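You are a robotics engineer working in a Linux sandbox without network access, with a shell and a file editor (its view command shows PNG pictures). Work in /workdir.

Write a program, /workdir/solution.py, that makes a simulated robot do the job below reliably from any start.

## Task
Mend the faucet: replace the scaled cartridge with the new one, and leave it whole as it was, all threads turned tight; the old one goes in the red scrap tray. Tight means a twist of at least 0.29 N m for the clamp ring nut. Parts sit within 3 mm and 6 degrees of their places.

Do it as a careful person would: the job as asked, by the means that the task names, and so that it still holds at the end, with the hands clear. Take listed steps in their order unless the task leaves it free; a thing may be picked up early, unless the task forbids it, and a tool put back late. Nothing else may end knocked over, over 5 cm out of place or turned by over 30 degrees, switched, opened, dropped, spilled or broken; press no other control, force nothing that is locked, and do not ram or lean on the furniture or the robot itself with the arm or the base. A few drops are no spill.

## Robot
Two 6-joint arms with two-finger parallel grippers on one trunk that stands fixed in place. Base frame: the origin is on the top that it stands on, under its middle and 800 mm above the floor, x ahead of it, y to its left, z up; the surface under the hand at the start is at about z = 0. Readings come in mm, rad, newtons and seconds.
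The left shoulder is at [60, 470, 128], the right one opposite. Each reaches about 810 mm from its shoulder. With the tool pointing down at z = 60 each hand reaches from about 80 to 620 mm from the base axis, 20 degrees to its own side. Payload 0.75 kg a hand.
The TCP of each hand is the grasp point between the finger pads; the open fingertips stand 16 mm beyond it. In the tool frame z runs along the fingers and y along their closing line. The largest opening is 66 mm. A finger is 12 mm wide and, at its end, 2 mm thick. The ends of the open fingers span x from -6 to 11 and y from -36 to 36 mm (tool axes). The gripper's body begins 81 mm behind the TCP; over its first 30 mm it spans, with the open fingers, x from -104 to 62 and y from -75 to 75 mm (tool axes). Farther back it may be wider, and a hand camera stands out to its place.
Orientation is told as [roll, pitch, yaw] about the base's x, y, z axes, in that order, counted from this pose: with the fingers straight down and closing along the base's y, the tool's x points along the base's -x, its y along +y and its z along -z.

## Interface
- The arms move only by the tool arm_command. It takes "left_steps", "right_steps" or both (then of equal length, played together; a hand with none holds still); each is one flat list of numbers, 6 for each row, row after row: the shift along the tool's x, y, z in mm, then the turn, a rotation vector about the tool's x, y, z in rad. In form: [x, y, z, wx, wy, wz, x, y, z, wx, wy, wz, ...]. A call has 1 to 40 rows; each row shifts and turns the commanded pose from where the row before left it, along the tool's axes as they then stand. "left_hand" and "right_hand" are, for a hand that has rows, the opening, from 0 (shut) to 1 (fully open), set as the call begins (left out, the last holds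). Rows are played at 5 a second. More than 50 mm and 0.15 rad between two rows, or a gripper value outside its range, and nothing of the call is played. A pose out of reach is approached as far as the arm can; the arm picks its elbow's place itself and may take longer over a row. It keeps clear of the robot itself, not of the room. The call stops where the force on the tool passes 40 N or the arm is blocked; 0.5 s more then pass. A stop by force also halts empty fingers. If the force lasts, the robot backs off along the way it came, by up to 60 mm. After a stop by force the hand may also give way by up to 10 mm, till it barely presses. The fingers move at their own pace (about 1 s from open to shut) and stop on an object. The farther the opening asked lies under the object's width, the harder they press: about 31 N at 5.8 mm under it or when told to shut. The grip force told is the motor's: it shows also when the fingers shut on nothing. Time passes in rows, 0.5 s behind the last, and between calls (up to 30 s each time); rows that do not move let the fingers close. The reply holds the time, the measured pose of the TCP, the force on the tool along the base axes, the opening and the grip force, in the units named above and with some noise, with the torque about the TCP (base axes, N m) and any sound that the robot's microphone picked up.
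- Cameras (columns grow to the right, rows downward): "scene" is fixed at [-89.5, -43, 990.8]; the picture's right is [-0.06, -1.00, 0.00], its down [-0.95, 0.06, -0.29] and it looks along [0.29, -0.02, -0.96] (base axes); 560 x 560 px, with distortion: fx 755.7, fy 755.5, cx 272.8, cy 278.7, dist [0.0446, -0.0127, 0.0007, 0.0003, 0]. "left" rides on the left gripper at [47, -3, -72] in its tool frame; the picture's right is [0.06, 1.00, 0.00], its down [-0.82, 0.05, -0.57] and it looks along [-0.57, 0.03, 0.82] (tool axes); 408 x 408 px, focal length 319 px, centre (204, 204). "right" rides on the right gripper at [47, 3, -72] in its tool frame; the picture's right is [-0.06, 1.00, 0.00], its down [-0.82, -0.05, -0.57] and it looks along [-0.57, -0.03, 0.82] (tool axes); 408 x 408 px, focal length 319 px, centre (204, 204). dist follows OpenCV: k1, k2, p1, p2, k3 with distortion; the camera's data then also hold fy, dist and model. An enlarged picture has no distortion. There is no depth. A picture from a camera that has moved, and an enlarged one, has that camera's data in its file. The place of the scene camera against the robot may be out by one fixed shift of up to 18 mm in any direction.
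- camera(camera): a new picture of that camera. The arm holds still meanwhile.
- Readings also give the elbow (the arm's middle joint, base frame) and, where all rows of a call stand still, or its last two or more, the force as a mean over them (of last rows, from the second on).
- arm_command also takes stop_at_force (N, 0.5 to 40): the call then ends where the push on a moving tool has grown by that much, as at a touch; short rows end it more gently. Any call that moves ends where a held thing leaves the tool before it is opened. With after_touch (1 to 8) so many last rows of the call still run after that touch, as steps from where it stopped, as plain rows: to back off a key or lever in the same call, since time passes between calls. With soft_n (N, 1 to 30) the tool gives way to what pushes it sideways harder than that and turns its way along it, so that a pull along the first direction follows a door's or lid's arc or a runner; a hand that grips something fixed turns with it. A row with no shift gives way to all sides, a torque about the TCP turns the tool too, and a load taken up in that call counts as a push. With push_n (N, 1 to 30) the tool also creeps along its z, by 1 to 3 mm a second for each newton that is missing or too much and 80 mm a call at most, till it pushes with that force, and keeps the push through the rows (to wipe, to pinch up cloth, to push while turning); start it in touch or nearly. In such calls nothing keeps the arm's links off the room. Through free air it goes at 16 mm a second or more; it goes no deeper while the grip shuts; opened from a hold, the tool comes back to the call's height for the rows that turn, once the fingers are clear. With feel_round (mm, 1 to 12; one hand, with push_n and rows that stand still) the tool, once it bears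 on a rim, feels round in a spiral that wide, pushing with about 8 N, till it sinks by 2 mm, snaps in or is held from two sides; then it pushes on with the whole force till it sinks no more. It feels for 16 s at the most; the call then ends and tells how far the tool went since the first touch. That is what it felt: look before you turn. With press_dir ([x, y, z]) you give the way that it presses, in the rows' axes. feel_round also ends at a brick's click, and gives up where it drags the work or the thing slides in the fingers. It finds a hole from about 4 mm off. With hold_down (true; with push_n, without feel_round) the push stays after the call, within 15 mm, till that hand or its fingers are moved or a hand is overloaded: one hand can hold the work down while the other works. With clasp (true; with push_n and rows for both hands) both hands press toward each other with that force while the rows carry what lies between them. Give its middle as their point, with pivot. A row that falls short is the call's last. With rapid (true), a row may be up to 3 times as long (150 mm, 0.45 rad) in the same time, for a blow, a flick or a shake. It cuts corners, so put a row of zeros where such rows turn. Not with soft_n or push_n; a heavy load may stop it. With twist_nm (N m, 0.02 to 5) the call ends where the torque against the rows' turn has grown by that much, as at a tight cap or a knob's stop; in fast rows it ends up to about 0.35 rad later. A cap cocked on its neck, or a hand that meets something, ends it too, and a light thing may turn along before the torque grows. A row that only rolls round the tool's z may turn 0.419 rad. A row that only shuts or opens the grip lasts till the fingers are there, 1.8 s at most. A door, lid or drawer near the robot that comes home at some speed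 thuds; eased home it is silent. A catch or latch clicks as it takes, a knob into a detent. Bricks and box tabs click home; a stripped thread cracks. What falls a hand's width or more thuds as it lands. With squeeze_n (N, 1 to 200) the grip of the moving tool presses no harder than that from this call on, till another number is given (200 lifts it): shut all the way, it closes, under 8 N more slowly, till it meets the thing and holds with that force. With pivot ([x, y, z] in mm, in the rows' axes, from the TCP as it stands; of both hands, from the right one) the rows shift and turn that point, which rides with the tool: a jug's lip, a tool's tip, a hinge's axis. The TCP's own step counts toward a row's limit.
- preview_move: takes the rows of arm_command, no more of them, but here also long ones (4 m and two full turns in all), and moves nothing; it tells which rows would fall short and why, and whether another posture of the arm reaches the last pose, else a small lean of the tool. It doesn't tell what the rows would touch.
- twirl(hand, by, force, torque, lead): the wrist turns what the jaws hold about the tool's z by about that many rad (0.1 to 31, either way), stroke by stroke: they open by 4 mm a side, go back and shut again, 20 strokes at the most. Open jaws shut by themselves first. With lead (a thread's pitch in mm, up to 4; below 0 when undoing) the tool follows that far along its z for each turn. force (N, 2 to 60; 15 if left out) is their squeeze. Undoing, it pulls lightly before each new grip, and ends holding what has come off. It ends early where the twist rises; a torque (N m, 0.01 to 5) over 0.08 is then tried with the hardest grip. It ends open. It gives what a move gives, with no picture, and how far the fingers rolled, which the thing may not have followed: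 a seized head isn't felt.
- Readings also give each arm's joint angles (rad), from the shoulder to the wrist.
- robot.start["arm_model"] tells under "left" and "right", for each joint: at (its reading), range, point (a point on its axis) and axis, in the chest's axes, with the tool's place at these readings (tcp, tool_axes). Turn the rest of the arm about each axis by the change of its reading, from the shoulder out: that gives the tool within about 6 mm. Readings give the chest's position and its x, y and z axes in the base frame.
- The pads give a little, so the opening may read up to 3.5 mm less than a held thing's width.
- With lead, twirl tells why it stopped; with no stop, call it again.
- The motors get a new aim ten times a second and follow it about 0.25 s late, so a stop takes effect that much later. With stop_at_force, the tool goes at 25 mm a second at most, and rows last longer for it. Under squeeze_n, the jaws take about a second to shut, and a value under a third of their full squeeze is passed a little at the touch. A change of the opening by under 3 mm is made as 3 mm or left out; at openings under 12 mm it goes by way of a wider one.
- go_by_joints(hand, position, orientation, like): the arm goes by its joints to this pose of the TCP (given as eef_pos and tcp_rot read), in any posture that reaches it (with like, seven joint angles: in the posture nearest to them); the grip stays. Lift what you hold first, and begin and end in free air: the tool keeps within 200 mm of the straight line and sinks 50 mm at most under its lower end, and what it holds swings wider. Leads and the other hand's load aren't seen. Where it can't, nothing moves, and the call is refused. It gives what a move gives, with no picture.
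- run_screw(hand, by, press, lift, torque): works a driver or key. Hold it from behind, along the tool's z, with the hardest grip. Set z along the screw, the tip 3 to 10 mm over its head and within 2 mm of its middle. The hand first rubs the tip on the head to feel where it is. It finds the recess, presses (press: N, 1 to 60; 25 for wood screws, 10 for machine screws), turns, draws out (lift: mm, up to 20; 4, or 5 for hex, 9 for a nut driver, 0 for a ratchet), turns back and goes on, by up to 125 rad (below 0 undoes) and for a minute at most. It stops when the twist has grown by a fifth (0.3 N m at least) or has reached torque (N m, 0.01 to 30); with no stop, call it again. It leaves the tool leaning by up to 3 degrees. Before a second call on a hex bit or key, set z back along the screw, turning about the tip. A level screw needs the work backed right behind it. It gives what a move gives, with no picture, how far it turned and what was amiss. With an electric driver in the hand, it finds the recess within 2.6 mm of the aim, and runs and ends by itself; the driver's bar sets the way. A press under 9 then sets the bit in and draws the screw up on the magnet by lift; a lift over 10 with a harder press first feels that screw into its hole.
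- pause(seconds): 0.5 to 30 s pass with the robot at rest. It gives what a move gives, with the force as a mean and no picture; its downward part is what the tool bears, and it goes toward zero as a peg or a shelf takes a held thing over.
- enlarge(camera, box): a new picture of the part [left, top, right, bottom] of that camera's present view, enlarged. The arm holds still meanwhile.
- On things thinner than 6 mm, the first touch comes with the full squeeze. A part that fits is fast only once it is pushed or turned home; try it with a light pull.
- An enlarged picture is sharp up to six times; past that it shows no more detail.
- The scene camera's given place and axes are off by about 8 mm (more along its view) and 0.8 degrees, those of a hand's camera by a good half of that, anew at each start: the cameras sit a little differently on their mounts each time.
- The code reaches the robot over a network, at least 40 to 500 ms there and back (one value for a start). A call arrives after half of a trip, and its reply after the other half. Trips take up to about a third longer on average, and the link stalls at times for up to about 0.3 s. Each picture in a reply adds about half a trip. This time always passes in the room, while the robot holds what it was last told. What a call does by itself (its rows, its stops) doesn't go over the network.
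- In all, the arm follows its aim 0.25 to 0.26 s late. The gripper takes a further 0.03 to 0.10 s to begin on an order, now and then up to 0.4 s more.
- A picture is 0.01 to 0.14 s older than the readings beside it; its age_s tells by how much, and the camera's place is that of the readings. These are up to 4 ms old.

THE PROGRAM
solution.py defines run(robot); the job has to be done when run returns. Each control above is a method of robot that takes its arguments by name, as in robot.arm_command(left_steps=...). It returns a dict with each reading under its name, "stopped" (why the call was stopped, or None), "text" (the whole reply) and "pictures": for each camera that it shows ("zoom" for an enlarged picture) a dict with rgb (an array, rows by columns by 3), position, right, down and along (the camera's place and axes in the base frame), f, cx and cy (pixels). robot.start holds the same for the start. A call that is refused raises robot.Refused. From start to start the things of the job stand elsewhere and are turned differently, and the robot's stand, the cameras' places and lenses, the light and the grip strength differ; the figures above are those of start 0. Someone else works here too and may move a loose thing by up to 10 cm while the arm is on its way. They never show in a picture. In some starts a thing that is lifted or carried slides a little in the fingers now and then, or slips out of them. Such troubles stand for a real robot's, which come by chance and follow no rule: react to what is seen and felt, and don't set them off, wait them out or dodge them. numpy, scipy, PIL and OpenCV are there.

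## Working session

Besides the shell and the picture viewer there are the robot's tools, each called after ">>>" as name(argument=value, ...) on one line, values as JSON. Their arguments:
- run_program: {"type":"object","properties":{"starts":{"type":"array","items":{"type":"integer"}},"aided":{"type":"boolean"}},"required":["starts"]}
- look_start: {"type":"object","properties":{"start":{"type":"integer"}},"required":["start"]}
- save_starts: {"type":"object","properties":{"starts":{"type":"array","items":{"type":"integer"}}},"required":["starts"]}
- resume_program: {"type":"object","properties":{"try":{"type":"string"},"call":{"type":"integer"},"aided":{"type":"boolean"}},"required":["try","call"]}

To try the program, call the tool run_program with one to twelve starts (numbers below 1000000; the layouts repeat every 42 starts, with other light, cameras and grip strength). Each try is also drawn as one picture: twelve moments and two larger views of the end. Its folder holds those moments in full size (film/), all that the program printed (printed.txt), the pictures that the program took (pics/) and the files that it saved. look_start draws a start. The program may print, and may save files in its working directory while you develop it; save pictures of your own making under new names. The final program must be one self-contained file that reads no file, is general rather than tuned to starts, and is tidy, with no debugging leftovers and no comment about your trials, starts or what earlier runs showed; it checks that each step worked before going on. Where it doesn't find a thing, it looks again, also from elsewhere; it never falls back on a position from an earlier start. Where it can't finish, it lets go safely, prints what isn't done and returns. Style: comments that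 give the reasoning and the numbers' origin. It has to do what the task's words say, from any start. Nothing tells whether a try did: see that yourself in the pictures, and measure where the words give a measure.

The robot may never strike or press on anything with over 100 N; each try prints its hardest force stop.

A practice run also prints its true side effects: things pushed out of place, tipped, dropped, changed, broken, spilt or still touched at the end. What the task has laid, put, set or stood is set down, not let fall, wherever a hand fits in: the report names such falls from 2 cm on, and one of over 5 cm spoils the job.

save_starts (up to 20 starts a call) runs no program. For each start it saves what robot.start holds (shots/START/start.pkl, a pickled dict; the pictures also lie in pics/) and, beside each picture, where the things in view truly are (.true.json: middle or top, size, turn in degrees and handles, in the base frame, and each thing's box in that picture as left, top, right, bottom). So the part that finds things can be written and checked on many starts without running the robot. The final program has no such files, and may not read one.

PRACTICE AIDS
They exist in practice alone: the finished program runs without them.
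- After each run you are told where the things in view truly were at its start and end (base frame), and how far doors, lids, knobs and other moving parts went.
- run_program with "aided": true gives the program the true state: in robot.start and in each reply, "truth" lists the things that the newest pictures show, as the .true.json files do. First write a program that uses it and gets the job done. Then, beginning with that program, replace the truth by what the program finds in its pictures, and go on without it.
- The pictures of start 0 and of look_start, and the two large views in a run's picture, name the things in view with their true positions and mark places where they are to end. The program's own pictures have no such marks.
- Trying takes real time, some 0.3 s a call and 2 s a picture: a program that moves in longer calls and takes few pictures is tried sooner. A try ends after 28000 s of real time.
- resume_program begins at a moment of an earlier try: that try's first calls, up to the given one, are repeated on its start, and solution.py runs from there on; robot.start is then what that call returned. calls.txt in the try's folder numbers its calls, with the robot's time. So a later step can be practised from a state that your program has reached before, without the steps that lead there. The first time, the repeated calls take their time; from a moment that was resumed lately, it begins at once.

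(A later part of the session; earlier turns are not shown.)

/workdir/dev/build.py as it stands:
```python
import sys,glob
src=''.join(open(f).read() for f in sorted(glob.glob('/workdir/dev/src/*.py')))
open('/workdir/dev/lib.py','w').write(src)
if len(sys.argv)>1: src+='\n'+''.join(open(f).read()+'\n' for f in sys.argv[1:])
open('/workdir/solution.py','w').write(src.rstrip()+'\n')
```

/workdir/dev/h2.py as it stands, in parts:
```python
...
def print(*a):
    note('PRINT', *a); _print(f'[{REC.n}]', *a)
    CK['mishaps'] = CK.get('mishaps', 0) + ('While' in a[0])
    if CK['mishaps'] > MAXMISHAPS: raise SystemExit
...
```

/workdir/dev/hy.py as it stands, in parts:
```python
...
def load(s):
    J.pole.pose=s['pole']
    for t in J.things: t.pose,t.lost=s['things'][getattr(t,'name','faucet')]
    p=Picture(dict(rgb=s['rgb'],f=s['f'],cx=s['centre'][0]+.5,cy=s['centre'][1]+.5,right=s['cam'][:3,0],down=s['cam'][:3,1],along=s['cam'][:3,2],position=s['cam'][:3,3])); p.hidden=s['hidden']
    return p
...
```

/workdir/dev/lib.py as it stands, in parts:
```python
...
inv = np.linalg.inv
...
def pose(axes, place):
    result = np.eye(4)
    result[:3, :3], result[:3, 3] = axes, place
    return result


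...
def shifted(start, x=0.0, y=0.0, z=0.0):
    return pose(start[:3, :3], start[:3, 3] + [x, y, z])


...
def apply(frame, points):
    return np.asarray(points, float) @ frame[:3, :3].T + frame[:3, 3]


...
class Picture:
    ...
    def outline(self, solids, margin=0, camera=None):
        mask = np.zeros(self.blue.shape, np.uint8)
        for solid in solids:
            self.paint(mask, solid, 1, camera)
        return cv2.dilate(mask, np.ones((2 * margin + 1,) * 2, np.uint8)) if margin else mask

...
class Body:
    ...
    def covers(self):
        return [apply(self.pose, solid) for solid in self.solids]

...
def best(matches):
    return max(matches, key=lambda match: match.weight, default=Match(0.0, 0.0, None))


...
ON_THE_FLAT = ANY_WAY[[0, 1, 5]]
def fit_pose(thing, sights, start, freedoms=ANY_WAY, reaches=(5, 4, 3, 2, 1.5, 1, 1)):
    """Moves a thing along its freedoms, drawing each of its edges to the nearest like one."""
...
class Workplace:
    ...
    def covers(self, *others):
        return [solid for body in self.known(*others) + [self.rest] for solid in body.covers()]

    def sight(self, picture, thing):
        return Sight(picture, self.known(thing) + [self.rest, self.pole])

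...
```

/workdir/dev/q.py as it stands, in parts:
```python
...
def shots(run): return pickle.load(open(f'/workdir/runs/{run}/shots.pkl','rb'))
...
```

```bash
cd /workdir; cat dev/src/37_matching.py; cat dev/hy.py; ls runs | tail -20; ls runs/039_start2110
```

```text
# ---------------------------------------------------------------------------------------------
# Finding a thing by its edges. Chrome has no colour of its own, and glare changes the others'.
# ---------------------------------------------------------------------------------------------

SLANTS = 12                                 # edges are sorted by their direction
CUBE = 24.0                                 # a search takes in cubes of this size, in steps of 4 mm
CELLS = box(*[np.arange(-10, 11, 4)] * 3)

# quality is the share of a thing's edges that show, beyond chance. weight also grows with their
# length, and so prefers the pose that explains the most. Stray edges give a quality of up to
# about 0.25 and a weight of up to 50 mm; the true pose gives 0.3 to 0.6, by the light.
Match = collections.namedtuple("Match", "weight quality pose")
FAIR, GOOD, AMPLE = 0.28, 0.38, 140.0


class Sight:
    """The edges in a picture, with the bodies that may hide a thing that is looked for."""

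    def __init__(self, picture, bodies):
        self.picture, self.bodies, self.spreads = picture, bodies, {}
        image = blur(np.log(picture.rgb + 60), 0.8)         # the 60 evens out the grain of dark parts
        dx, dy = (cv2.Sobel(image, -1, *order, scale=1 / 8) for order in ((1, 0), (0, 1)))
        level, skew = blur((dx * dx - dy * dy).sum(2), 0.7), blur(2 * (dx * dy).sum(2), 0.7)
        strength, angle = np.hypot(level, skew) ** 0.5, np.arctan2(skew, level) / 2
        slopes = ((2e4 * strength * along(angle)).astype(np.int16) for along in (np.cos, np.sin))
        ridges = (cv2.Canny(*slopes, 1, 1, L2gradient=True) > 0) & (picture.hidden == 0)
        # An edge counts in full from six times the grain on, and within 13 degrees of its slant.
        strength = ridges * ramp(strength / max(np.percentile(strength, 30), 0.004), 2, 6)
        self.lines = np.array([strength * ramp(np.cos(2 * (angle - math.pi * i / SLANTS)), 0.55, 0.9)
                               for i in range(SLANTS)], np.float32)

    def spread(self, reach):
        """For each slant, how much more of its edges than of the others' lies within reach pixels."""
        reach = max(1, round(reach))
        if reach not in self.spreads:
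            disc = cv2.getStructuringElement(cv2.MORPH_ELLIPSE, (2 * reach + 1,) * 2)
            layers = np.array([blur(cv2.dilate(lines, disc), reach / 2) for lines in self.lines])
            self.spreads[reach] = layers - layers.mean(0)
        return self.spreads[reach]

    def trace(self, points, steps):
        """The pixels, normals and slants of pieces of edge, and their lengths across the view."""
        picture = self.picture
        pixels = picture.project(points)
        normals = (picture.project(points + steps) - pixels)[..., ::-1] * [-1, 1]
        slants = np.rint(np.arctan2(normals[..., 1], normals[..., 0]) / math.pi * SLANTS).astype(int) % SLANTS
        return pixels, unit(normals), slants, norm(normals, axis=-1) * picture.depth(points) / picture.f

    def shown(self, thing, where):
        """The points of a thing's edges that the picture should show, and their trace."""
        picture, eye = self.picture, self.picture.pose[:3, 3]
        points, steps = (thing.edges(apply(inv(where), eye)) @ where[:3, :3].T).transpose(1, 0, 2)
        points = points + where[:3, 3]
        pixels = picture.project(points)
        keep = picture.inside(pixels) & (picture.depth(points) > 20)
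        keep &= picture.lookup(picture.hidden, pixels) == 0
        for body in self.bodies:
            keep &= ~body.hides(points, eye)
        return points[keep], *self.trace(points[keep], steps[keep])

    def read(self, layers, slants, pixels):
        size = self.picture.size
        if len(slants) == 0:
            return np.zeros(pixels.shape[:2])
        stacked = np.clip(pixels, 0, size - 1) + slants[:, None, None] * [0, size]
        return sample(layers.reshape(-1, size), stacked)


def judge(thing, sights, where):
    found, expected = 0.0, 60.0         # the 60 mm keep a mere sliver from counting as a good match
    for sight in sights:
        _, pixels, normals, slants, lengths = sight.shown(thing, where)
        scale = sight.picture.f / max(sight.picture.depth(apply(where, thing.middle)), 60)      # pixels per mm
        # Edges that fall on one another, as those of a ring seen edge-on do, count once.
        apart = pixels[:, None] - pixels
        across = np.abs((apart * normals).sum(2)) < max(1.5, 0.7 * scale)
        alike = np.abs(normals @ normals.T) > 0.9
        shares = ramp(norm(apart, axis=2) / scale, 4, 2) * across * alike
        lengths = lengths / np.maximum(shares @ lengths / 6, 1)
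        found += lengths @ sight.read(sight.spread(0.6 * scale), slants, pixels[:, None])[:, 0]
        expected += lengths.sum()
    return Match(found - 0.2 * expected, found / expected, where)


def best(matches):
    return max(matches, key=lambda match: match.weight, default=Match(0.0, 0.0, None))


ANY_WAY = np.diag([5, 5, 5, 0.2, 0.2, 0.2])     # freedoms: rows of nudges, each of its likely size
ON_THE_FLAT = ANY_WAY[[0, 1, 5]]


def fit_pose(thing, sights, start, freedoms=ANY_WAY, reaches=(5, 4, 3, 2, 1.5, 1, 1)):
    """Moves a thing along its freedoms, drawing each of its edges to the nearest like one."""
    to_middle = pose(np.eye(3), thing.middle)
    amounts, where = np.zeros(len(freedoms)), start
    for reach in reaches:
        matrix, pull, middle = np.eye(len(amounts)), -amounts, apply(where, thing.middle)
        for sight in sights:
            picture = sight.picture
            points, pixels, normals, slants, lengths = sight.shown(thing, where)
            span = max(1.5, reach * picture.f / max(picture.depth(middle), 60))
            steps = np.arange(-round(3 * span), round(3 * span) + 1) / 2
            profile = sight.read(sight.lines, slants, pixels[:, None] + steps[:, None] * normals[:, None])
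            profile *= np.exp(-(steps / span) ** 2)
            profile *= np.abs(steps - steps[profile.argmax(1), None]) < 1.1
            misses, weights = profile @ steps / (profile.sum(1) + 1e-9), profile.max(1) * lengths / span ** 2
            push = -edge_errors(picture, picture.pose, points, pixels, normals)[1][:, :3]
            slopes = np.c_[push, np.cross(points - middle, push)] @ freedoms.T
            matrix += (slopes.T * weights) @ slopes
            pull = pull + (slopes.T * weights) @ misses
        amounts = amounts + np.linalg.solve(matrix, pull)
        where = nudged(start @ to_middle, amounts @ freedoms) @ inv(to_middle)
    return judge(thing, sights, where)


def fit_turn(thing, sights, start, freedoms):
    """Fits a thing's turn about its axis too, from several starts: chrome shows false edges."""
    spin = 0.05 * np.r_[np.cross(start[:3, 2], start[:3, :3] @ thing.middle), start[:3, 2]]
    return best(fit_pose(thing, sights, start @ flat_pose(0, 0, yaw), np.vstack([freedoms, spin]))
                for yaw in np.radians(range(-6, 7, 2)))


def hunt(part, sights, cubes):
    """Rough poses of a part, best first, with its lowest point in one of the cubes.

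    Each attitude is sketched once for a cube's middle, and the sketch is slid over the picture."""
    attitudes, found = part.attitudes, []
    heights = -((part.corners - part.middle) @ attitudes[:, 2].T).min(0)
    for cube in cubes:
        middles, scores = cube + np.outer(heights, UP), np.zeros((len(attitudes), len(CELLS)), np.float32)
        middle = middles.mean(0)
        for sight in sights:
            picture = sight.picture
            if picture.depth(middle) < 70 or not picture.inside(picture.project(middle)):
                continue
            looks = np.einsum("ni,nij->nj", picture.pose[:3, 3] - middles, attitudes)
            sketches = part.sketches[(looks @ LOOKS.T).argmax(1)] @ attitudes.transpose(0, 2, 1)[:, None]
            pixels, _, slants, _ = sight.trace(sketches[:, :, 0] + middles[:, None], sketches[:, :, 1])
            layers, strides = sight.spread(2 * picture.f / picture.depth(middle)), [1, picture.size]
            places = np.rint(np.clip(pixels, 0, picture.size - 1)).astype(int) @ strides
            places += slants * picture.size ** 2
            shifts = np.rint(picture.project(middle + CELLS) - picture.project(middle)).astype(int) @ strides
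            for place in places.T:
                scores += layers.take(place[:, None] + shifts, mode="wrap")
        for i in np.argsort(-scores.max(1))[:8]:
            if scores[i].max() > 0:
                place = middles[i] + CELLS[scores[i].argmax()] - attitudes[i] @ part.middle
                found.append((scores[i].max(), pose(attitudes[i], place)))
    kept = []
    for _, where in sorted(found, key=lambda item: -item[0]):
        if all(norm(step[:3]) > 10 or norm(step[3:]) > 0.45 for step in (gap(where, other) for other in kept)):
            kept.append(where)
            yield where


import sys,pickle,glob; sys.path.insert(0,'/workdir/dev')
from lib import *
np.set_printoptions(precision=1,suppress=True,linewidth=200)
class Refused(Exception): pass
class R: Refused=Refused
r=R(); r.start=pickle.load(open('/workdir/shots/0/start.pkl','rb')); J=Job(r)
def load(s):
    J.pole.pose=s['pole']
    for t in J.things: t.pose,t.lost=s['things'][getattr(t,'name','faucet')]
    p=Picture(dict(rgb=s['rgb'],f=s['f'],cx=s['centre'][0]+.5,cy=s['centre'][1]+.5,right=s['cam'][:3,0],down=s['cam'][:3,1],along=s['cam'][:3,2],position=s['cam'][:3,3])); p.hidden=s['hidden']
    return p
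if __name__=='__main__':
  ims=[]
  for run in sorted(glob.glob('/workdir/runs/03[34]_*')):
    S=pickle.load(open(run+'/shots.pkl','rb')); res=[]
    for s in S:
        if s['tag']!='grasp handle' or 'faucet handle' not in s['truth'] or tilt_of(s['things']['handle'][0])>.1: continue
        p=load(s); part=J.handle; tool=s['tool']; sights=[J.sight(p,part)]; x,y,z=tool[:3,:3].T
        fr=np.array([np.r_[2*x,0,0,0],np.r_[2*z,0,0,0],np.r_[0,0,0,.03*y],np.r_[0,0,0,.05*z],np.r_[.5*y,0,0,0]])
        out=[]
        for F in (fr[:3],fr[:4],fr):
            m=best(fit_pose(part,sights,shifted(part.pose,z=rise),F) for rise in range(8,-25,-4))
            out.append(f'{heading(m.pose)*57.3:5.1f} q{m.quality:.2f} {m.pose[:2,3]-part.pose[:2,3]}')
        print(run[-8:],s['n'],'lever',round((part.pose[:3,1]@x)),'true',s['truth']['faucet handle']['yaw']+90,'|',' | '.join(out))
        if len(ims)<8 and s['n']>200: ims.append(cv2.resize(s['rgb'],(260,260),interpolation=cv2.INTER_AREA))
  cv2.imwrite('a.png',np.vstack([np.hstack(ims[:4]),np.hstack(ims[4:8])])[...,::-1])
035_start1009
035_start1010
035_start1011
035_start1012
036_start133
037_start133
038_start2105
038_start2106
038_start2107
038_start2108
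038_start2109
038_start2110
038_start2111
038_start2112
038_start2113
038_start2114
038_start2128
038_start2133
039_start2110
039_start2128
calls.txt
ck_find_spare.pkl
ck_finish.pkl
ck_lay_aside_clamp.pkl
ck_lay_aside_dome.pkl
ck_lay_aside_handle.pkl
ck_put_on_clamp.pkl
ck_put_on_dome.pkl
ck_put_on_handle.pkl
ck_put_on_new.pkl
ck_scrap.pkl
ck_set_up.pkl
ck_tighten.pkl
film
film.png
log.pkl
pics
printed.txt
shots.pkl
solution.py
trace.txt
```

```bash
cd /workdir; cat dev/h2.py; cat dev/mk.sh; cat dev/src/35_things.py
```

```text
# ---- development harness ----
import pickle, os, time, sys, types, traceback
np.set_printoptions(precision=1, suppress=True, linewidth=220)
LOG, TRACE, SHOTS, CK = [], [], [], {}
class Rec:
    def __init__(s, robot, n=0):
        s._r = robot; s.start = robot.start; s.Refused = robot.Refused; s.n = n; s.last = robot.start; s.truth = {}; s.fresh = {}
        for t in robot.start.get('truth') or []: s.truth[t['name']] = t
    def __getattr__(s, name):
        if name.startswith('_'): raise AttributeError(name)
        f = getattr(s._r, name)
        def g(**k):
            s.n += 1
            t0 = time.time()
            try: r = f(**k)
            except s.Refused as e: note('REFUSED', name, e); raise
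            if 'clock' in r: s.last = r
            if r.get('truth'): s.fresh = {t['name']: t for t in r['truth']}; s.truth.update(s.fresh)
            LOG.append(dict(n=s.n, real=time.time() - t0, name=name, args=k, r={a: b for a, b in r.items() if a != 'pictures'}))
            if r.get('heard'): note('heard', r['heard'])
            if r.get('stopped'): note('STOPPED', r['stopped'])
            if r.get('clock', 0) > MAXCLOCK: note('ABORT clock'); raise SystemExit
            return r
        return g
    def __reduce__(s): return (dict, ())
REC = JOB = None
def note(*a):
    TRACE.append(f"{REC.n:4d} {REC.last.get('clock', 0):5.0f} " + ' '.join(str(x) for x in a))
def P(T): return 'None' if T is None else f"{T[:3,3].round(1)} b{bearing(T)*57.3:.0f} t{tilt_of(T)*57.3:.0f}"
def TL(T): return f"{T[:3,3].round(1)} y{heading(T)*57.3:.0f} l{180-tilt_of(T)*57.3:.1f}"
NAMES = {'handle': 'faucet handle', 'scrap tray': 'red scrap tray', 'faucet': 'faucet body'}
def TR(th, T=None):
    T = th.pose if T is None else T
    t = REC.fresh.get(NAMES.get(th.name, th.name))
    if t is None or T is None or JOB.pole.pose is None: return ''
    o = np.round(inv(JOB.pole.pose)[:2, 3] / 50) * 50
    return f"| true c{np.array(t['centre']) - [*o, 0]} b{wrap(math.radians(t['yaw'] + 90))*57.3:.0f} t{t['tilt']} (mine c{apply(T, th.middle).round(1)})"
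def patch(cls, name, after=None, before=None):
    f = getattr(cls, name)
    def g(self, *a, **k):
        if before: before(self, *a, **k)
        r = f(self, *a, **k)
        if after: after(self, r, *a, **k)
        return r
    setattr(cls, name, g)
def shot(tag, p, **k):
    SHOTS.append(dict(n=REC.n, tag=tag, rgb=p.rgb.astype(np.uint8), f=p.f, centre=p.centre, cam=p.pose.copy(), hidden=p.hidden.copy(), truth=REC.fresh,
        things={t.name: (t.pose, t.lost) for t in JOB.things}, pole=JOB.pole.pose, **k))
_best = best; _fit = fit_pose; LAST = {}
def fit_pose(*a, **k):
    LAST['fit'] = r = _fit(*a, **k); return r
def best(*a, **k):
    LAST['best'] = r = _best(*a, **k); return r
_align = align; LASTAL = [0]
def align(*a, **k):
    r = _align(*a, **k); LASTAL[0] = (len(r), int((np.abs(r[:, 0]) < 46).sum())); return r
_print = print
def print(*a):
    note('PRINT', *a); _print(f'[{REC.n}]', *a)
    CK['mishaps'] = CK.get('mishaps', 0) + ('While' in a[0])
    if CK['mishaps'] > MAXMISHAPS: raise SystemExit
def AS(a): return f"{a.side[0]} {TL(a.tool())} w{a.opening:.1f} F{a.force} M{a.twist}"
def install():
    W = Workplace
    patch(W, 'calibrate', lambda s, r, a, b: note('calib', a.side, f'misfit {a.model.misfit():.3f}', [len(v.edges[0]) for v in a.model.views], 'off', (a.model.x[:6]*1000).round(), 'mount', a.model.x[6:9], 'bench', P(a.model.bench()), 'told', P(b)))
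    patch(W, 'confirm', lambda s, r, t, p: note('confirm', t.name, r, f"q{LAST['fit'].quality:.2f}", P(t.pose), TR(t)), lambda s, t, p: shot('confirm ' + t.name, p))
    patch(W, 'spot', lambda s, r, p: note('spot', r[:, :2].round().tolist()), lambda s, p: shot('spot', p))
    def id0(s, t, sights, near, reach):
        LAST['t'] = time.process_time()
        for g in sights: shot('look ' + t.name, g.picture, near=near, reach=reach)
    patch(W, 'identify', lambda s, r, t, sights, near, reach: note('identify', t.name, len(sights), 'near', near, f"q{r.quality:.2f} w{r.weight:.0f} {time.process_time() - LAST['t']:.0f}s", P(r.pose), TR(t, r.pose)), id0)
    patch(W, 'confirm_faucet', lambda s, r, p: note('faucet', r, LASTAL[0], P(s.faucet.pose), TR(s.faucet)), lambda s, p: shot('faucet', p))
    def cg0(s, a, p): CK['g'] = a.load.pose; shot('grasp ' + a.load.name, p, tool=a.tool())
    patch(W, 'confirm_grasp', lambda s, r, a, p: note('grasp', a.load.name, f"q{LAST['best'].quality:.2f}", 'step', gap(a.load.pose, CK['g']) * [1, 1, 1, 57.3, 57.3, 57.3], TR(a.load)), cg0)
    patch(W, 'detour', lambda s, r, t, *a: note('detour', t.name, 'to', P(r.target), 'leans', TL(t.pose @ r.grasp), TL(r.target @ r.grasp)))
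    patch(Job, 'take', lambda s, r, t, pl, sure=False: note('take', t.name, r, 'SURE' * bool(sure), AS(pl.arm), 'grip', REC.last[pl.arm.side + '_finger_force'], 'to', P(pl.target)))
    patch(Job, 'let_go', None, lambda s, a: note('let_go', AS(a)))
    patch(Job, 'turn_nut', lambda s, r, a, ang, lift=0: note('turn', f'{ang:.2f}', AS(a)) if abs(ang) not in (0.18, 0.58) or a.twist > 0.27 else None)
    patch(Arm, 'slide', lambda a, r, g, *k, **kw: note('slide', r, f'goal {g[2,3]:.1f}', AS(a)))
    patch(Arm, 'feel', lambda a, r, g: note('feel', AS(a)))
    patch(Arm, 'settle', lambda a, r, g, point=PAD, within=0: note('settle', (apply(a.tool(), point) - apply(g, point)).round(1), AS(a)))
    def follow(a, r, path, extra=0.0):
        if len(path) > 3 and np.ndim(extra) == 0: note('  follow', len(path), 'miss', gap(a.tool(), a.model.tool(path[-1]))[:3], AS(a))
    patch(Arm, 'follow', follow)
    init = Job.__init__
    def make(self, robot):
        global JOB
        JOB = self
        if RESUME: self.__dict__.update(RESUME.__dict__); self.robot = robot; [setattr(a, 'robot', robot) for a in self.arms]
        else: init(self, robot); self.faucet.name = 'faucet'; self.faucet.middle = np.array([0, -25., 50])
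    Job.__init__ = make
    for name in STEPS:
        def wrapstep(name=name, f=getattr(Job, name)):
            def g(self, *a):
                key = name + ''.join('_' + x.name.split()[0] for x in a)
                if RESUME and not CK.get('on'):
                    if key != CK['from']: return
                    CK['on'] = True
                elif key not in CK:
                    CK[key] = 1; _register()
                    for arm in self.arms:
                        if arm.model: arm.model.views = []; arm.model.fingers = arm.model.fingers and (1,)
                    pickle.dump((REC.n, self), open(f'ck_{key}.pkl', 'wb'))
                note('==', key)
                if key == STOP_AT: raise SystemExit
                return f(self, *a)
            return g
        setattr(Job, name, wrapstep())
STEPS = ['set_up', 'find_spare', 'lay_aside', 'scrap', 'put_on', 'tighten', 'finish']
def _register():
    m = types.ModuleType('lib'); m.__dict__.update(globals()); sys.modules['lib'] = m
    for v in list(globals().values()):
        if isinstance(v, type) and v.__module__ in ('<run_path>', 'solution', '__main__', 'builtins') and v.__name__ in globals() and v not in (dict, list):
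            try: v.__module__ = 'lib'
            except TypeError: pass
MAXCLOCK = 2600; MAXMISHAPS = 5; RESUME = None; FROM = None; STOP_AT = None
_run = run
def run(robot):
    global REC, RESUME
    n = 0
    if FROM:
        _register(); n, RESUME = pickle.load(open(f'/workdir/runs/{FROM[0]}/ck_{FROM[1]}.pkl', 'rb')); CK['from'] = FROM[1]
    REC = Rec(robot, n); install(); t = time.process_time()
    try: _run(REC)
    except SystemExit: pass
    except Exception: note(traceback.format_exc()); _print(traceback.format_exc()[-900:])
    finally:
        note('cpu', round(time.process_time() - t))
        open('trace.txt', 'w').write('\n'.join(TRACE) + '\n'); pickle.dump(LOG, open('log.pkl', 'wb')); pickle.dump(SHOTS, open('shots.pkl', 'wb'))
#!/bin/bash
# mk.sh [run checkpoint [stop]] : build with harness
cd /workdir
echo "" > dev/cfg.py
if [ -n "$1" ] && [ "$1" != "-" ]; then echo "FROM=('$1','$2')" >> dev/cfg.py; python3 - <<P
import sys,pickle; sys.path.insert(0,'dev'); import lib
print('resume at call', pickle.load(open('runs/$1/ck_$2.pkl','rb'))[0])
P
fi
if [ -n "$3" ]; then echo "STOP_AT='$3'" >> dev/cfg.py; fi
python3 dev/build.py dev/h2.py dev/cfg.py && python3 -c "import solution" && date
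# ---------------------------------------------------------------------------------------------
# The things of the job
# ---------------------------------------------------------------------------------------------

PAD = np.array([3.3, 0.0, 8.0])     # the middle of the fingers' contact, in the tool's frame
LOOKS = sphere(200)                 # the directions that a thing is sketched from


class Body:
    """Something that takes up room: convex solids, given by their corners, and a pose."""

    def __init__(self, solids, where=None):
        self.solids, self.pose = solids, where
        self.lost = where is None       # while it is, a pose only tells where it was last seen
        self.planes = [np.unique(ConvexHull(solid).equations.round(4), axis=0) for solid in solids]

    def covers(self):
        return [apply(self.pose, solid) for solid in self.solids]

    def lift(self, points, radii):
        """How far each ball must rise to be over the body; -inf where it passes beside it."""
        needed, radii = np.full(points.shape[:-1], -np.inf), np.broadcast_to(radii, points.shape[:-1])
        for planes, corners in zip(self.planes, self.covers()):
            outside = np.maximum(corners.min(0) - points, points - corners.max(0))[..., :2].max(-1)
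            near = outside < radii
            normals = planes[:, :3] @ self.pose[:3, :3].T
            depths = radii[near][:, None] - (points[near] - self.pose[:3, 3]) @ normals.T - planes[:, 3]
            steps = depths / np.where(np.abs(normals[:, 2]) < 1e-6, 1e-6, normals[:, 2])
            roof = normals[:, 2] > -1e-6
            leave, enter = steps[:, roof].min(1), steps[:, ~roof].max(1)
            needed[near] = np.maximum(needed[near], np.where(leave > enter, leave, -np.inf))
        return needed

    def outside(self, points):
        """About how far each point, given in the body's own frame, is outside it; below 0 inside."""
        return np.min([(points @ planes[:, :3].T + planes[:, 3]).max(1) for planes in self.planes], 0)

    def distance(self, points):
        return self.outside(apply(inv(self.pose), points))

    def hides(self, points, eye):
        points, eye = apply(inv(self.pose), points), apply(inv(self.pose), eye)
        hidden = np.zeros(len(points), bool)
        for planes in self.planes:
            near, far = (end @ planes[:, :3].T + planes[:, 3] + 0.5 for end in (points, eye))
            shares = near / (near - far + 1e-9)
            enter = np.where(near > far, shares, 0).max(1, initial=0)
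            leave = np.where(near > far, 1, shares).min(1, initial=1)
            hidden |= enter < leave
        return hidden


class Thing(Body):
    """A body that the cameras know by its edges. Its origin is the middle of its foot, z its axis.

    Its surface is given as shells, each a list of rings that run anticlockwise and follow one
    another up the outside. Flat shells are marks on it."""

    def __init__(self, name, shells, solids):
        super().__init__(solids)
        self.name, self.corners = name, np.vstack(solids)
        self.middle = (self.corners.min(0) + self.corners.max(0)) / 2
        self.faces = np.vstack([np.stack([a, np.roll(a, -1, 0), np.roll(b, -1, 0), b], 1)
                                for shell in shells for a, b in zip(shell, shell[1:])])
        self.normals = unit(np.cross(self.faces[:, 2] - self.faces[:, 0], self.faces[:, 3] - self.faces[:, 1]))
        sides = collections.defaultdict(list)
        for index, face in enumerate(self.faces.round(3).tolist()):
            for a, b in zip(face, face[1:] + face[:1]):
                if a != b:
                    sides[tuple(min(a, b) + max(a, b))].append(index)
        pieces = []
        for ends, faces in sides.items():       # in pieces of about 3 mm
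            a, b = np.reshape(ends, (2, 3))
            count = max(1, round(norm(b - a) / 3))
            pieces += [np.r_[a + (b - a) * (i + 0.5) / count, (b - a) / count, faces[0], faces[-1]]
                       for i in range(count)]
        self.pieces, self.sides = np.array(pieces)[:, :6].reshape(-1, 2, 3), np.array(pieces)[:, 6:].astype(int)
        self.sharp = (self.normals[self.sides].prod(1).sum(1) < 0.85) | (self.sides[:, 0] == self.sides[:, 1])

    def centre(self):
        return apply(self.pose, self.middle)

    def edges(self, eye):
        """The pieces (middle and length vector) of the outline and the creases that face an eye."""
        heights = ((eye - self.faces[:, 0]) * self.normals).sum(1)
        front = heights > 0
        facing = front[self.sides].sum(1)
        pieces = self.pieces[(facing == 1) | (self.sharp & (facing == 2))]
        corners, rays = self.faces[front] - eye, pieces[:, 0] - eye
        hidden = rays @ self.normals[front].T + heights[front] < -0.35
        for walls in np.cross(np.roll(corners, -1, 1), corners).transpose(1, 2, 0):
            hidden &= rays @ walls >= 0
        return pieces[~hidden.any(1)]


# A way to grip: the point between the pads, the opening that it reads, and the closing line in
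# the part's frame, where None stands for any line across the part's axis. A hold that is good for
# work on the faucet also tells how far the hand may then lean off the part's axis.
Hold = collections.namedtuple("Hold", "point width line lean", defaults=[-1])
LEANS = np.arange(-16, 16) * math.pi / 16


class Part(Thing):
    """A part of the faucet; its lever or lug points along its -y.

    seat is the height of its foot when it is home, and attitudes are the ways that it may lie
    after a fall. It is set down in the posture `upright`; from the `rightings` it tips into that
    by itself, and the `reposes` are the ones between, for a part that is upside down."""

    def __init__(self, name, shells, marks, seat, holds, attitudes, upright, rightings, reposes):
        super().__init__(name, shells + marks, [convex(np.vstack(shell)) for shell in shells])
        self.seat, self.holds, self.attitudes = seat, holds, attitudes
        self.upright, self.rightings, self.reposes = upright, rightings, reposes
        self.bulk = np.vstack([solid.mean(0) + (solid[::step] - solid.mean(0)) * [share, share, 1]
                               for solid in self.solids for share, step in ((1, 1), (0.55, 3), (0.1, 7))])

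    def sketches(self):
        """For each of the LOOKS, 48 pieces spread evenly over the edges that it shows."""
        sketches = []
        for look in LOOKS:
            pieces = self.edges(self.middle + 200 * look)
            run = np.cumsum(norm(np.cross(pieces[:, 1], look), axis=1))
            sketches.append(pieces[np.searchsorted(run, (np.arange(48) + 0.5) / 48 * run[-1])])
        return np.array(sketches) - [self.middle, np.zeros(3)]

    def resting(self, axes, point):
        """The pose with these axes that stands on a point of the ground with its middle over it."""
        return pose(axes, point - axes @ self.middle * [1, 1, 0] - UP * (self.corners @ axes[2]).min())

    def grasps(self, where, mounting):
        """The tool's poses in the part's frame that come from above it, and the openings they read."""
        level = math.atan2(where[2, 0], -where[2, 1]) if abs(where[2, 2]) < 0.99 else 0.0
        for point, width, line, most in self.holds:
            lines = ring(1, 0, 12) @ turn([0, 0, -level]) if line is None else np.outer([1, -1], line)
            hand = hand_shape(width + 23)       # its balls stand 7 mm proud of the pads, and a lug 4 mm
            for line, lean in itertools.product(lines, LEANS[np.abs(LEANS) <= most] if mounting else LEANS):
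                along = -UP if line[2] == 0 else np.array([1.0, 0, 0])
                axes = np.column_stack([np.cross(line, along), line, along]) @ turn([0, lean, 0])
                grasp = pose(axes, point - axes @ PAD)
                if (is_from_above(where @ grasp)
                        and (self.outside(apply(grasp, hand[:, :3])) > hand[:, 3]).all()):
                    yield grasp, width


def is_from_above(tool):
    """The hand leans by 70 degrees at most, and its fingers are side by side rather than stacked."""
    return tool[2, 2] < -0.34 and abs(tool[2, 1]) < 0.76


def pitched(*degrees):
    """Postures turned about x; a positive angle lowers the lever or the lug."""
    return [turn([math.radians(angle), 0, 0]) for angle in degrees]


def rolled(*degrees):
    return [turn([0, math.radians(angle), 0]) for angle in degrees]


def tipped(*degrees):
    """Postures of a round part, tipped toward any of its sides."""
    return [pitch @ turn([0, 0, spin]) for pitch in pitched(*degrees) for spin in np.radians(range(0, 360, 30))]


def every_tilt(count):
    return np.array([turn(unit(np.cross(UP, axis)) * math.acos(axis[2])) for axis in sphere(count)])


# All sizes are fitted to the parts' edges in pictures; heights and widths agree with touch.

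def make_cartridge(name):
    shells = [lathe((0, 0), (17.6, 0), (17.6, 44), (0, 44)), lathe((11.2, 44), (11.2, 53.8), (0, 53.8)),
              prism((4.5, 4.5, 53.8), (4.5, 4.5, 73.5), (0, 0, 73.5)),
              bar((-17.2, 3.6, 26.5, 36), (-20.9, 3.6, 26.5, 36))]
    holds = [Hold(UP * 65, 8, line, 0.4) for line in ([1, 0, 0], [0, 1, 0])]
    holds += [Hold(UP * z, 34, None) for z in (28, 14, 38)]
    return Part(name, shells, [], 61, holds, every_tilt(300), np.eye(3), [], tipped(90))


def make_nut():
    shells = [lathe((24.7, 0), (24.9, 21.8), (11.8, 21.8), (11.8, 20.8), (22.5, 20.8), (22.5, 0), (24.7, 0))]
    holds = [Hold(UP * 12, 48.2, None, 0), Hold(UP * 11, 20.5, [0, 0, 1])]
    return Part("clamp ring nut", shells, [], 87, holds, every_tilt(150),
                np.eye(3), tipped(22.5, 34), tipped(90))


def make_dome():
    shells = [lathe((28, 0), (28, 25.5), (13.6, 35.8), (13.6, 33), (25.5, 25.7), (25.5, 0), (28, 0))]
    return Part("dome cover", shells, [], 84, [Hold(UP * 13, 53.5, None, 0)], every_tilt(150),
                np.eye(3), tipped(22.5, 34), tipped(90))


def make_handle():
    shells = [lathe((0, 0), (17.9, 0), (17.9, 17.8), (15.1, 21.5), (0, 21.5)),
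              bar((-16, 9.3, 9.3, 18.4), (-83, 8, 20.5, 26.4))]
    socket = prism((0, 0, -0.1), (4.4, 4.4, -0.1))
    dots = [[rim + [x, 0, 0] for rim in lathe((3.1, 21.6), (0, 21.6), count=8)] for x in (-5, 5)]
    holds = [Hold(UP * 12, 35, [1, 0, 0], 0), Hold(UP * 12, 35, None)]
    holds += [Hold(np.array([0, y, z]), width, line) for y, z in ((-34, 16.5), (-55, 19.5))
              for width, line in ((15.5, [1, 0, 0]), (7, [0, 0, 1]))]
    attitudes = [turn([0, 0, yaw]) @ pitch @ roll for yaw in np.radians(range(0, 360, 10))
                 for pitch in pitched(-14, 0, 16, 33) for roll in rolled(*range(0, 360, 30))]
    # Off its rest it leans over the hub's rim onto the end of the lever.
    return Part("handle", shells, [socket] + dots, 122, holds, np.array(attitudes), pitched(16.5)[0],
                rolled(42, -42) + pitched(-22.5, -45, -56), rolled(90, -90) + pitched(177))


def make_tray():
    walls = [box((x - 2, x + 2), (-55, 55), (0, 28)) for x in (-48, 48)]
    walls += [box((-50, 50), (y - 2, y + 2), (0, 28)) for y in (-53, 53)]
    shell = prism((47, 52, 0), (49.8, 54.8, 28.6), (47.9, 52.9, 28.6), (47.3, 52.3, 3), (0, 0, 3))
    return Thing("scrap tray", [shell], walls)


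TRAY_FLOOR = 4.0
```

```bash
cd /workdir/dev; export OMP_NUM_THREADS=1; cat > trayck.py <<'E'
from hy import *
import os
tot=0
for run in sorted(glob.glob('/workdir/runs/03[3-9]_*')):
    if not os.path.exists(run+'/shots.pkl'): continue
    S=pickle.load(open(run+'/shots.pkl','rb'))
    for s in S:
        if s['tag']!='confirm scrap tray': continue
        p=load(s); t=J.tray; t.lost=False; sights=[J.sight(p,t)]; st=t.pose
        a=fit_pose(t,sights,st,ON_THE_FLAT)
        b=fit_pose(t,sights,st,ON_THE_FLAT,(8,6,4,3,2,1.5,1,1))
        c=best(fit_pose(t,sights,shifted(st,x,y),ON_THE_FLAT) for x in (-3,0,3) for y in (-3,0,3))
        tr=s['truth'].get('red scrap tray'); o=np.round(inv(J.pole.pose)[:2,3]/50)*50
        tc=np.array(tr['centre'][:2])-o if tr else None
        print(run[-9:],s['n'],p.size,'start',(st[:2,3]-tc) if tr else '',*[f'| q{m.quality:.2f} {m.pose[:2,3]-(tc if tr else st[:2,3])}' for m in (a,b,c)])
E
python3 trayck.py 2>&1 | tail -70
```

```text
3_start57 415 560 start [-0.6 -2.5] | q0.46 [-0.1  0.6] | q0.46 [-0.1  0.6] | q0.46 [-0.1  0.6]
3_start70 40 560 start [-0.5  0.8] | q0.47 [-0.5  0.1] | q0.47 [-0.6  0.1] | q0.47 [-0.5  0.1]
3_start70 199 408 start [-0.5  0.1] | q0.40 [-0.6 -3.2] | q0.39 [-0.6 -3.2] | q0.40 [-0.6 -3.2]
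3_start70 695 560 start [-1.6 -3.2] | q0.48 [-1.3  0.3] | q0.48 [-1.3  0.4] | q0.48 [-1.3  0.3]
3_start71 40 560 start [-1.2 -0.3] | q0.47 [-1.1 -0.1] | q0.47 [-1.1 -0.1] | q0.47 [-1.1 -0.1]
3_start71 191 408 start [-1.1 -0.1] | q0.32 [-1.9 -3.1] | q0.31 [-1.8 -3.2] | q0.32 [-1.9 -3.1]
3_start76 40 560 start [-0.5 -0. ] | q0.47 [-0.2 -0.8] | q0.47 [-0.2 -0.8] | q0.47 [-0.2 -0.8]
3_start76 192 560 start [-1.2 -0. ] | q0.45 [-0.5 -0.8] | q0.45 [-0.5 -0.8] | q0.45 [-0.4 -0.8]
3_start76 359 560 start [-0.1  0.1] | q0.47 [-0.2 -0.8] | q0.47 [-0.2 -0.8] | q0.47 [-0.2 -0.8]
3_start82 40 560 start [-1.2  0.3] | q0.43 [-0.6 -0.9] | q0.43 [-0.6 -0.9] | q0.43 [-0.6 -0.8]
3_start82 186 408 start [-0.6 -0.9] | q0.40 [-1.2  0.3] | q0.40 [-1.2  0.3] | q0.40 [-1.2 -4.1]
3_start82 422 560 start [-2.2  0.3] | q0.44 [-0.9 -0.7] | q0.44 [-0.9 -0.7] | q0.44 [-0.9 -0.7]
_start130 40 560 start [ 0.7 12.4] | q0.05 [-0.8 12.5] | q0.06 [-1.2 12.1] | q0.06 [-0.6 13.2]
_start130 42 408 start [-0.  -0.3] | q0.44 [-0.   0.3] | q0.44 [-0.   0.3] | q0.44 [-0.   0.4]
_start130 194 408 start [-0.   0.3] | q0.36 [-1.9 -0.7] | q0.37 [-1.9 -0.7] | q0.36 [-1.9 -0.7]
_start130 643 560 start [-1.9 -1.7] | q0.19 [ 1.  -3.1] | q0.20 [ 1.7 -3.1] | q0.20 [ 2.3 -3.2]
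_start130 644 560 start [-270.4  267.4] | q0.14 [-270.3  266.2] | q0.15 [-270.2  263.4] | q0.15 [-270.3  263.3]
_start130 646 408 start [-0.7 -1.9] | q0.43 [-0.7 -2.1] | q0.44 [-0.7 -2.1] | q0.44 [-0.7 -2. ]
_start131 40 560 start [-1.  -1.1] | q0.39 [-0.6 -0.8] | q0.39 [-0.6 -0.8] | q0.39 [-0.5 -0.8]
_start131 228 408 start [-0.6 -0.8] | q0.40 [-0.7 -0.8] | q0.40 [-0.7 -0.8] | q0.40 [-0.7 -0.8]
_start131 510 560 start [-0.7 -0.8] | q0.41 [-0.1 -0.8] | q0.41 [-0.1 -0.8] | q0.41 [-0.1 -0.8]
_start132 40 560 start [-0.6  0.7] | q0.48 [-0.6  0.9] | q0.48 [-0.6  0.9] | q0.48 [-0.5  0.9]
_start132 443 560 start [-0.6  0.9] | q0.49 [-0.6  0.4] | q0.49 [-0.6  0.4] | q0.49 [-0.6  0.4]
_start133 40 560 start [-0.5 -0. ] | q0.51 [-0.7  0.1] | q0.51 [-0.7  0.1] | q0.51 [-0.7  0.1]
_start133 219 408 start [-0.7  0.1] | q0.41 [-0.6  2. ] | q0.41 [-0.6  2. ] | q0.42 [-0.6  2.1]
_start133 574 560 start [-0.6  1. ] | q0.53 [-0.2 -0.4] | q0.53 [-0.2 -0.4] | q0.53 [-0.2 -0.4]
_start134 40 560 start [1.6 0.7] | q0.29 [-0.1  0.9] | q0.28 [0.2 0.9] | q0.29 [-0.3  0.9]
_start134 353 408 start [-0.1  0.9] | q0.18 [-3.1  3. ] | q0.18 [-3.2  3.5] | q0.21 [4.2 3. ]
_start134 356 560 start [2.  0.6] | q0.29 [0.6 1.1] | q0.29 [0.  0.9] | q0.29 [0.2 1. ]
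_start134 402 408 start [0.6 1.1] | q0.16 [ 3.4 -0.4] | q0.24 [ 4.3 -0.4] | q0.24 [ 4.3 -0.3]
_start134 405 560 start [1.7 0.6] | q0.28 [-0.1  0.8] | q0.28 [-0.   0.8] | q0.29 [-1.1  0.7]
_start134 407 408 start [-0.1  0.8] | q0.14 [ 0.9 -0.8] | q0.14 [ 1.1 -0.7] | q0.33 [-4.6  4.5]
_start134 410 560 start [1.8 0.6] | q0.28 [0.4 1.1] | q0.28 [0.4 1.1] | q0.29 [-1.1  0.9]
_start134 412 408 start [0.4 1.1] | q0.13 [2.3 1.3] | q0.15 [3.  1.8] | q0.33 [-4.5  4.4]
_start134 415 560 start [1.8 0.7] | q0.27 [0.7 1.1] | q0.27 [0.7 1.1] | q0.29 [-0.9  0.8]
_start134 417 408 start [ 0.6 -0.7] | q0.47 [ 0.6 -0.1] | q0.47 [ 0.6 -0.1] | q0.47 [ 0.6 -0.1]
_start134 421 408 start [ 0.6 -0.1] | q0.36 [-0.  -0.4] | q0.36 [-0.  -0.4] | q0.36 [-0.1 -0.4]
_start134 641 560 start [-0.  -0.4] | q0.41 [ 2.1 -4.2] | q0.41 [ 2.1 -4.2] | q0.41 [ 2.  -4.3]
_start135 40 560 start [-1.1 -1.4] | q0.45 [-0.8 -1.7] | q0.45 [-0.8 -1.6] | q0.45 [-0.8 -2.1]
_start135 487 408 start [-0.8 -1.7] | q0.28 [-1.5  1.4] | q0.29 [-1.2  1.9] | q0.30 [-1.2  2.1]
_start135 757 560 start [-1.5  1.4] | q0.49 [-0.7 -1.2] | q0.49 [-0.6 -1.4] | q0.49 [-0.6 -1.6]
4_start71 40 560 start [-1.2 -0.3] | q0.47 [-1.  -0.1] | q0.47 [-1.  -0.1] | q0.47 [-1. -0.]
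4_start71 257 408 start [-1.  -0.1] | q0.31 [-1.4 -3. ] | q0.31 [-1.4 -3.1] | q0.32 [-1.4 -2.9]
4_start71 534 560 start [-1.4 -3. ] | q0.51 [-0.9  0.2] | q0.51 [-0.9  0.4] | q0.51 [-0.9  0.4]
4_start76 40 560 start [-0.5  0. ] | q0.47 [-0.2 -0.8] | q0.47 [-0.2 -0.8] | q0.47 [-0.2 -0.8]
4_start76 542 560 start [-1.2 -0.8] | q0.50 [-0.7 -1. ] | q0.50 [-0.7 -1. ] | q0.50 [-0.7 -1. ]
_start133 575 560 start [-0.6  1. ] | q0.53 [-0.2 -0.3] | q0.53 [-0.2 -0.3] | q0.53 [-0.2 -0.3]
_start133 617 560 start [-0.6  1. ] | q0.53 [-0.3 -0.4] | q0.53 [-0.3 -0.4] | q0.53 [-0.2 -0.4]
start2110 40 560 start [0.2 2.1] | q0.35 [0.2 2.1] | q0.35 [0.2 2.1] | q0.36 [0.1 2.1]
start2110 191 408 start [0.2 2.1] | q0.25 [-0.7 -1.4] | q0.24 [-1.  -1.6] | q0.27 [-2.  -2.3]
start2110 194 560 start [0.2 3.3] | q0.40 [0.2 3.4] | q0.40 [0.2 3.4] | q0.40 [0.3 3.5]
start2110 196 408 start [0.2 3.4] | q0.26 [-0.7 -0.5] | q0.26 [-0.6 -0.7] | q0.27 [-1.8 -1.2]
start2110 199 560 start [0.2 3.4] | q0.39 [0.2 3.6] | q0.39 [0.2 3.6] | q0.39 [0.2 3.7]
start2110 201 408 start [0.2 3.6] | q0.27 [-0.8 -1.2] | q0.26 [-0.9 -1.8] | q0.27 [-0.8 -1.2]
start2110 204 560 start [0.2 3.5] | q0.38 [0.1 3.7] | q0.38 [0.1 3.7] | q0.38 [0.1 3.8]
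start2110 206 408 start [0.1 3.7] | q0.24 [-0.7 -1. ] | q0.24 [-0.7 -1.4] | q0.26 [-2.1 -1.9]
start2110 209 560 start [0.2 3.2] | q0.39 [0.2 3.5] | q0.39 [0.2 3.4] | q0.39 [0.1 3.6]
start2110 211 408 start [0.2 3.5] | q0.26 [-0.7 -1.2] | q0.25 [-0.7 -1.9] | q0.28 [-2.  -1.9]
start2110 214 560 start [0.2 3.3] | q0.38 [0.1 3.4] | q0.38 [0.1 3.4] | q0.38 [0.1 3.6]
start2110 216 408 start [0.1 3.4] | q0.27 [-1.  -1.4] | q0.27 [-0.7 -1.3] | q0.28 [-1.9 -2.1]
start2110 220 560 start [0.2 3.4] | q0.38 [0.2 3.5] | q0.38 [0.2 3.5] | q0.39 [0.1 3.7]
start2110 222 408 start [0.2 3.5] | q0.27 [-1.1 -1.5] | q0.28 [-1.1 -1.6] | q0.27 [-1.1 -1.5]
start2110 225 560 start [0.2 3.4] | q0.40 [0.2 3.6] | q0.40 [0.2 3.6] | q0.40 [0.1 3.7]
start2110 227 408 start [0.2 3.6] | q0.27 [-0.5 -0.2] | q0.27 [-0.6 -0.6] | q0.28 [-1.8 12.3]
start2110 230 560 start [0.2 3.3] | q0.39 [0.2 3.4] | q0.39 [0.2 3.4] | q0.39 [0.2 3.5]
start2110 232 408 start [0.2 3.4] | q0.29 [-0.8 -0.9] | q0.28 [-1.  -1.3] | q0.29 [-0.8 -0.9]
start2110 460 560 start [-0.8 -1.9] | q0.39 [0.7 0.4] | q0.39 [0.7 0.4] | q0.39 [0.7 0.4]
start2128 40 560 start [-1.1  1. ] | q0.51 [-1.1  1.1] | q0.51 [-1.1  1.1] | q0.51 [-1.  1.]
start2128 199 408 start [-1.1  1.1] | q0.40 [-0.7  1.1] | q0.41 [-0.7  1.1] | q0.42 [-0.7  8.2]
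start2128 493 560 start [-0.7  0.1] | q0.54 [-0.9  0. ] | q0.54 [-0.9  0. ] | q0.54 [-0.9  0. ]
```

```bash
cd /workdir/dev; export OMP_NUM_THREADS=1; cat src/20_picture.py; sed -n '/^def find_slab/,/^$/p' src/30_board.py
```

```text
# ---------------------------------------------------------------------------------------------
# Pictures
# ---------------------------------------------------------------------------------------------

def sample(image, pixels):
    """Bilinear samples at an (n, m, 2) array of pixels."""
    pixels = np.asarray(pixels, np.float32)
    return cv2.remap(image, pixels[..., 0], pixels[..., 1], cv2.INTER_LINEAR,
                     borderMode=cv2.BORDER_REPLICATE)


def blur(image, sigma):
    return cv2.GaussianBlur(image, (0, 0), sigma)


def ramp(values, low, high):
    return np.clip((values - low) / (high - low), 0, 1)


class Picture:
    """A pinhole picture. Its pose starts as the robot told it and is corrected by its owner."""

    def __init__(self, data):
        self.f, self.size = data["f"], data["rgb"].shape[0]
        self.centre = np.array([data["cx"], data["cy"]]) - 0.5      # told from the pixel's corner
        rgb = data["rgb"]
        if data.get("dist") is not None:
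            cx, cy = self.centre
            lens = np.array([[self.f, 0, cx], [0, data.get("fy", self.f), cy], [0, 0, 1]])
            ideal = np.array([[self.f, 0, cx], [0, self.f, cy], [0, 0, 1]])
            rgb = cv2.undistort(rgb, lens, np.asarray(data["dist"], float), None, ideal)
        self.rgb = rgb.astype(np.float32)
        axes = np.column_stack([data["right"], data["down"], data["along"]])
        self.pose = pose(Rotation.from_matrix(axes).as_matrix(), data["position"])
        # Ratios of the colours stay the same in a shadow, unlike the brightness.
        smooth = blur(self.rgb, 0.9) + 6
        self.blue = np.log(smooth[..., 2] / smooth[..., 0])
        self.warm = np.log(smooth[..., 0] / smooth[..., 1])
        self.light = smooth.mean(2)
        self.board_blue = self._board_level()
        self.hidden = np.zeros(self.blue.shape, np.uint8)           # behind the hand's own fingers

    def _board_level(self):
        """The board is by far the largest blue thing: about 0.8 to 1.2, by the colour cast."""
        counts, edges = np.histogram(self.blue[self.light > 25], 45, (0.6, 1.5))
        if counts.sum() < 300:
            return 1.0
        return float(edges[np.convolve(counts, np.ones(7), "same").argmax()]) + 0.01

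    def hide_robot(self):
        """The robot's own head and arms are dark, and reach in from the picture's border."""
        dark = (self.light < 0.3 * np.percentile(self.light, 90)) & (self.blue < self.board_blue - 0.15)
        labels = cv2.connectedComponents(np.pad(dark, 1, constant_values=True).astype(np.uint8))[1]
        robot = (labels == labels[0, 0]).astype(np.uint8)
        robot = cv2.morphologyEx(robot, cv2.MORPH_CLOSE, np.ones((21, 21), np.uint8))
        self.hidden = cv2.dilate(robot, np.ones((9, 9), np.uint8))[1:-1, 1:-1]

    def project(self, points, camera=None):
        camera = self.pose if camera is None else camera
        local = (np.asarray(points, float) - camera[:3, 3]) @ camera[:3, :3]
        return self.f * local[..., :2] / np.maximum(local[..., 2:], 1.0) + self.centre

    def depth(self, points, camera=None):
        camera = self.pose if camera is None else camera
        return (np.asarray(points, float) - camera[:3, 3]) @ camera[:3, 2]

    def rays(self, pixels):
        local = (np.asarray(pixels, float) - self.centre) / self.f
        return np.concatenate([local, np.ones_like(local[..., :1])], -1) @ self.pose[:3, :3].T

    def at_height(self, pixels, z):
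        rays = self.rays(pixels)
        reach = (z - self.pose[2, 3]) / np.minimum(rays[..., 2:], -1e-3)
        return self.pose[:3, 3] + reach * rays

    def inside(self, pixels, margin=3):
        return ((pixels > margin) & (pixels < self.size - 1 - margin)).all(-1)

    def lookup(self, image, pixels):
        index = np.clip(np.rint(pixels), 0, self.size - 1).astype(int)
        return image[index[..., 1], index[..., 0]]

    def paint(self, canvas, points, value, camera=None):
        """Fills the outline of a convex solid on a canvas of any scale."""
        camera = self.pose if camera is None else camera
        local = (points - camera[:3, 3]) @ camera[:3, :3]
        near = local[:, 2] < 10
        if near.all():
            return
        if near.any():      # cut off what lies behind the lens
            behind, ahead = local[near][:, None], local[~near][None]
            share = (10 - behind[..., 2:]) / (ahead[..., 2:] - behind[..., 2:])
            local = np.vstack([local[~near], (behind + share * (ahead - behind)).reshape(-1, 3)])
        pixels = self.f * local[:, :2] / local[:, 2:] + self.centre
        pixels = (pixels + 0.5) * canvas.shape[0] / self.size - 0.5
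        cv2.fillConvexPoly(canvas, cv2.convexHull(np.rint(pixels * 8).astype(np.int32)), value,
                           cv2.LINE_8, 3)

    def outline(self, solids, margin=0, camera=None):
        mask = np.zeros(self.blue.shape, np.uint8)
        for solid in solids:
            self.paint(mask, solid, 1, camera)
        return cv2.dilate(mask, np.ones((2 * margin + 1,) * 2, np.uint8)) if margin else mask

    def normals(self, points, tangents, camera=None):
        """Where the points of an edge fall in the picture, and the edge's normals there."""
        pixels = self.project(points, camera)
        along = unit(self.project(points + 0.1 * tangents, camera) - pixels)
        return pixels, np.c_[-along[:, 1], along[:, 0]]


def photograph(robot, camera):
    return Picture(robot.camera(camera=camera)["pictures"][camera])
def find_slab(picture, votes, slab, around, reach):
    """The pose of a flat slab whose middle is within reach of a pose's, or None unless a quarter shows.
```

```bash
cd /workdir/dev; export OMP_NUM_THREADS=1; cat > trayck2.py <<'E'
from hy import *
import os
ims=[]
for run in sorted(glob.glob('/workdir/runs/03[3-9]_*')):
    if not os.path.exists(run+'/shots.pkl'): continue
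    S=pickle.load(open(run+'/shots.pkl','rb')); k=0
    for s in S:
        if s['tag']!='confirm scrap tray' or len(s['rgb'])!=408: continue
        p=load(s); t=J.tray; t.lost=False; st=t.pose
        k+=1
        if k>2: continue
        def share(T):
            m=p.outline([apply(T,t.corners)])>np.maximum(p.outline(J.covers(t),3),p.hidden)
            return (p.warm[m]>0.55).mean(), m.sum()
        print(run[-9:],s['n'],'%.2f %d'%share(st),'shifted', ' '.join('%.2f'%share(shifted(st,x,y))[0] for x,y in ((25,0),(-25,0),(0,25),(0,-25))))
        if k==1 or '134' in run:
            im=s['rgb'].copy(); m=p.outline([apply(st,t.corners)]).astype(np.uint8)
            im[cv2.morphologyEx(m,cv2.MORPH_GRADIENT,np.ones((2,2),np.uint8))>0]=(0,255,0)
            ims.append(cv2.resize(im,(204,204),interpolation=cv2.INTER_AREA))
ims=ims[-15:]
while len(ims)%5: ims.append(ims[0]*0)
cv2.imwrite('a.png',np.vstack([np.hstack(ims[i:i+5]) for i in range(0,len(ims),5)])[...,::-1])
E
python3 trayck2.py 2>&1 | tail -40
```

```text
_start119 206 0.93 26298 shifted 0.64 0.60 0.92 0.94
3_start42 190 0.97 24207 shifted 0.62 0.64 0.95 0.98
3_start42 195 0.97 24115 shifted 0.62 0.63 0.96 0.98
3_start53 197 0.95 17652 shifted 0.55 0.58 0.86 0.97
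3_start57 190 0.94 12020 shifted 0.50 0.49 0.80 0.95
3_start70 199 0.97 25730 shifted 0.63 0.63 0.97 0.98
3_start71 191 0.96 19233 shifted 0.59 0.61 0.92 0.98
3_start82 186 0.97 26905 shifted 0.64 0.69 0.95 0.98
_start130 42 0.90 6183 shifted 0.69 0.70 0.70 0.84
_start130 194 0.90 26822 shifted 0.60 0.61 0.88 0.90
_start131 228 0.98 22439 shifted 0.63 0.62 0.95 0.98
_start133 219 0.99 24364 shifted 0.64 0.62 0.97 0.99
_start134 353 0.84 21255 shifted 0.57 0.58 0.83 0.87
_start134 402 0.89 31634 shifted 0.77 0.70 0.84 0.82
_start135 487 0.90 23959 shifted 0.65 0.78 0.63 0.50
4_start71 257 0.97 18982 shifted 0.60 0.60 0.93 0.99
start2110 191 0.91 17523 shifted 0.53 0.53 0.90 0.93
start2110 196 0.90 17486 shifted 0.53 0.52 0.89 0.92
start2128 199 0.98 20838 shifted 0.63 0.60 0.94 0.98
```

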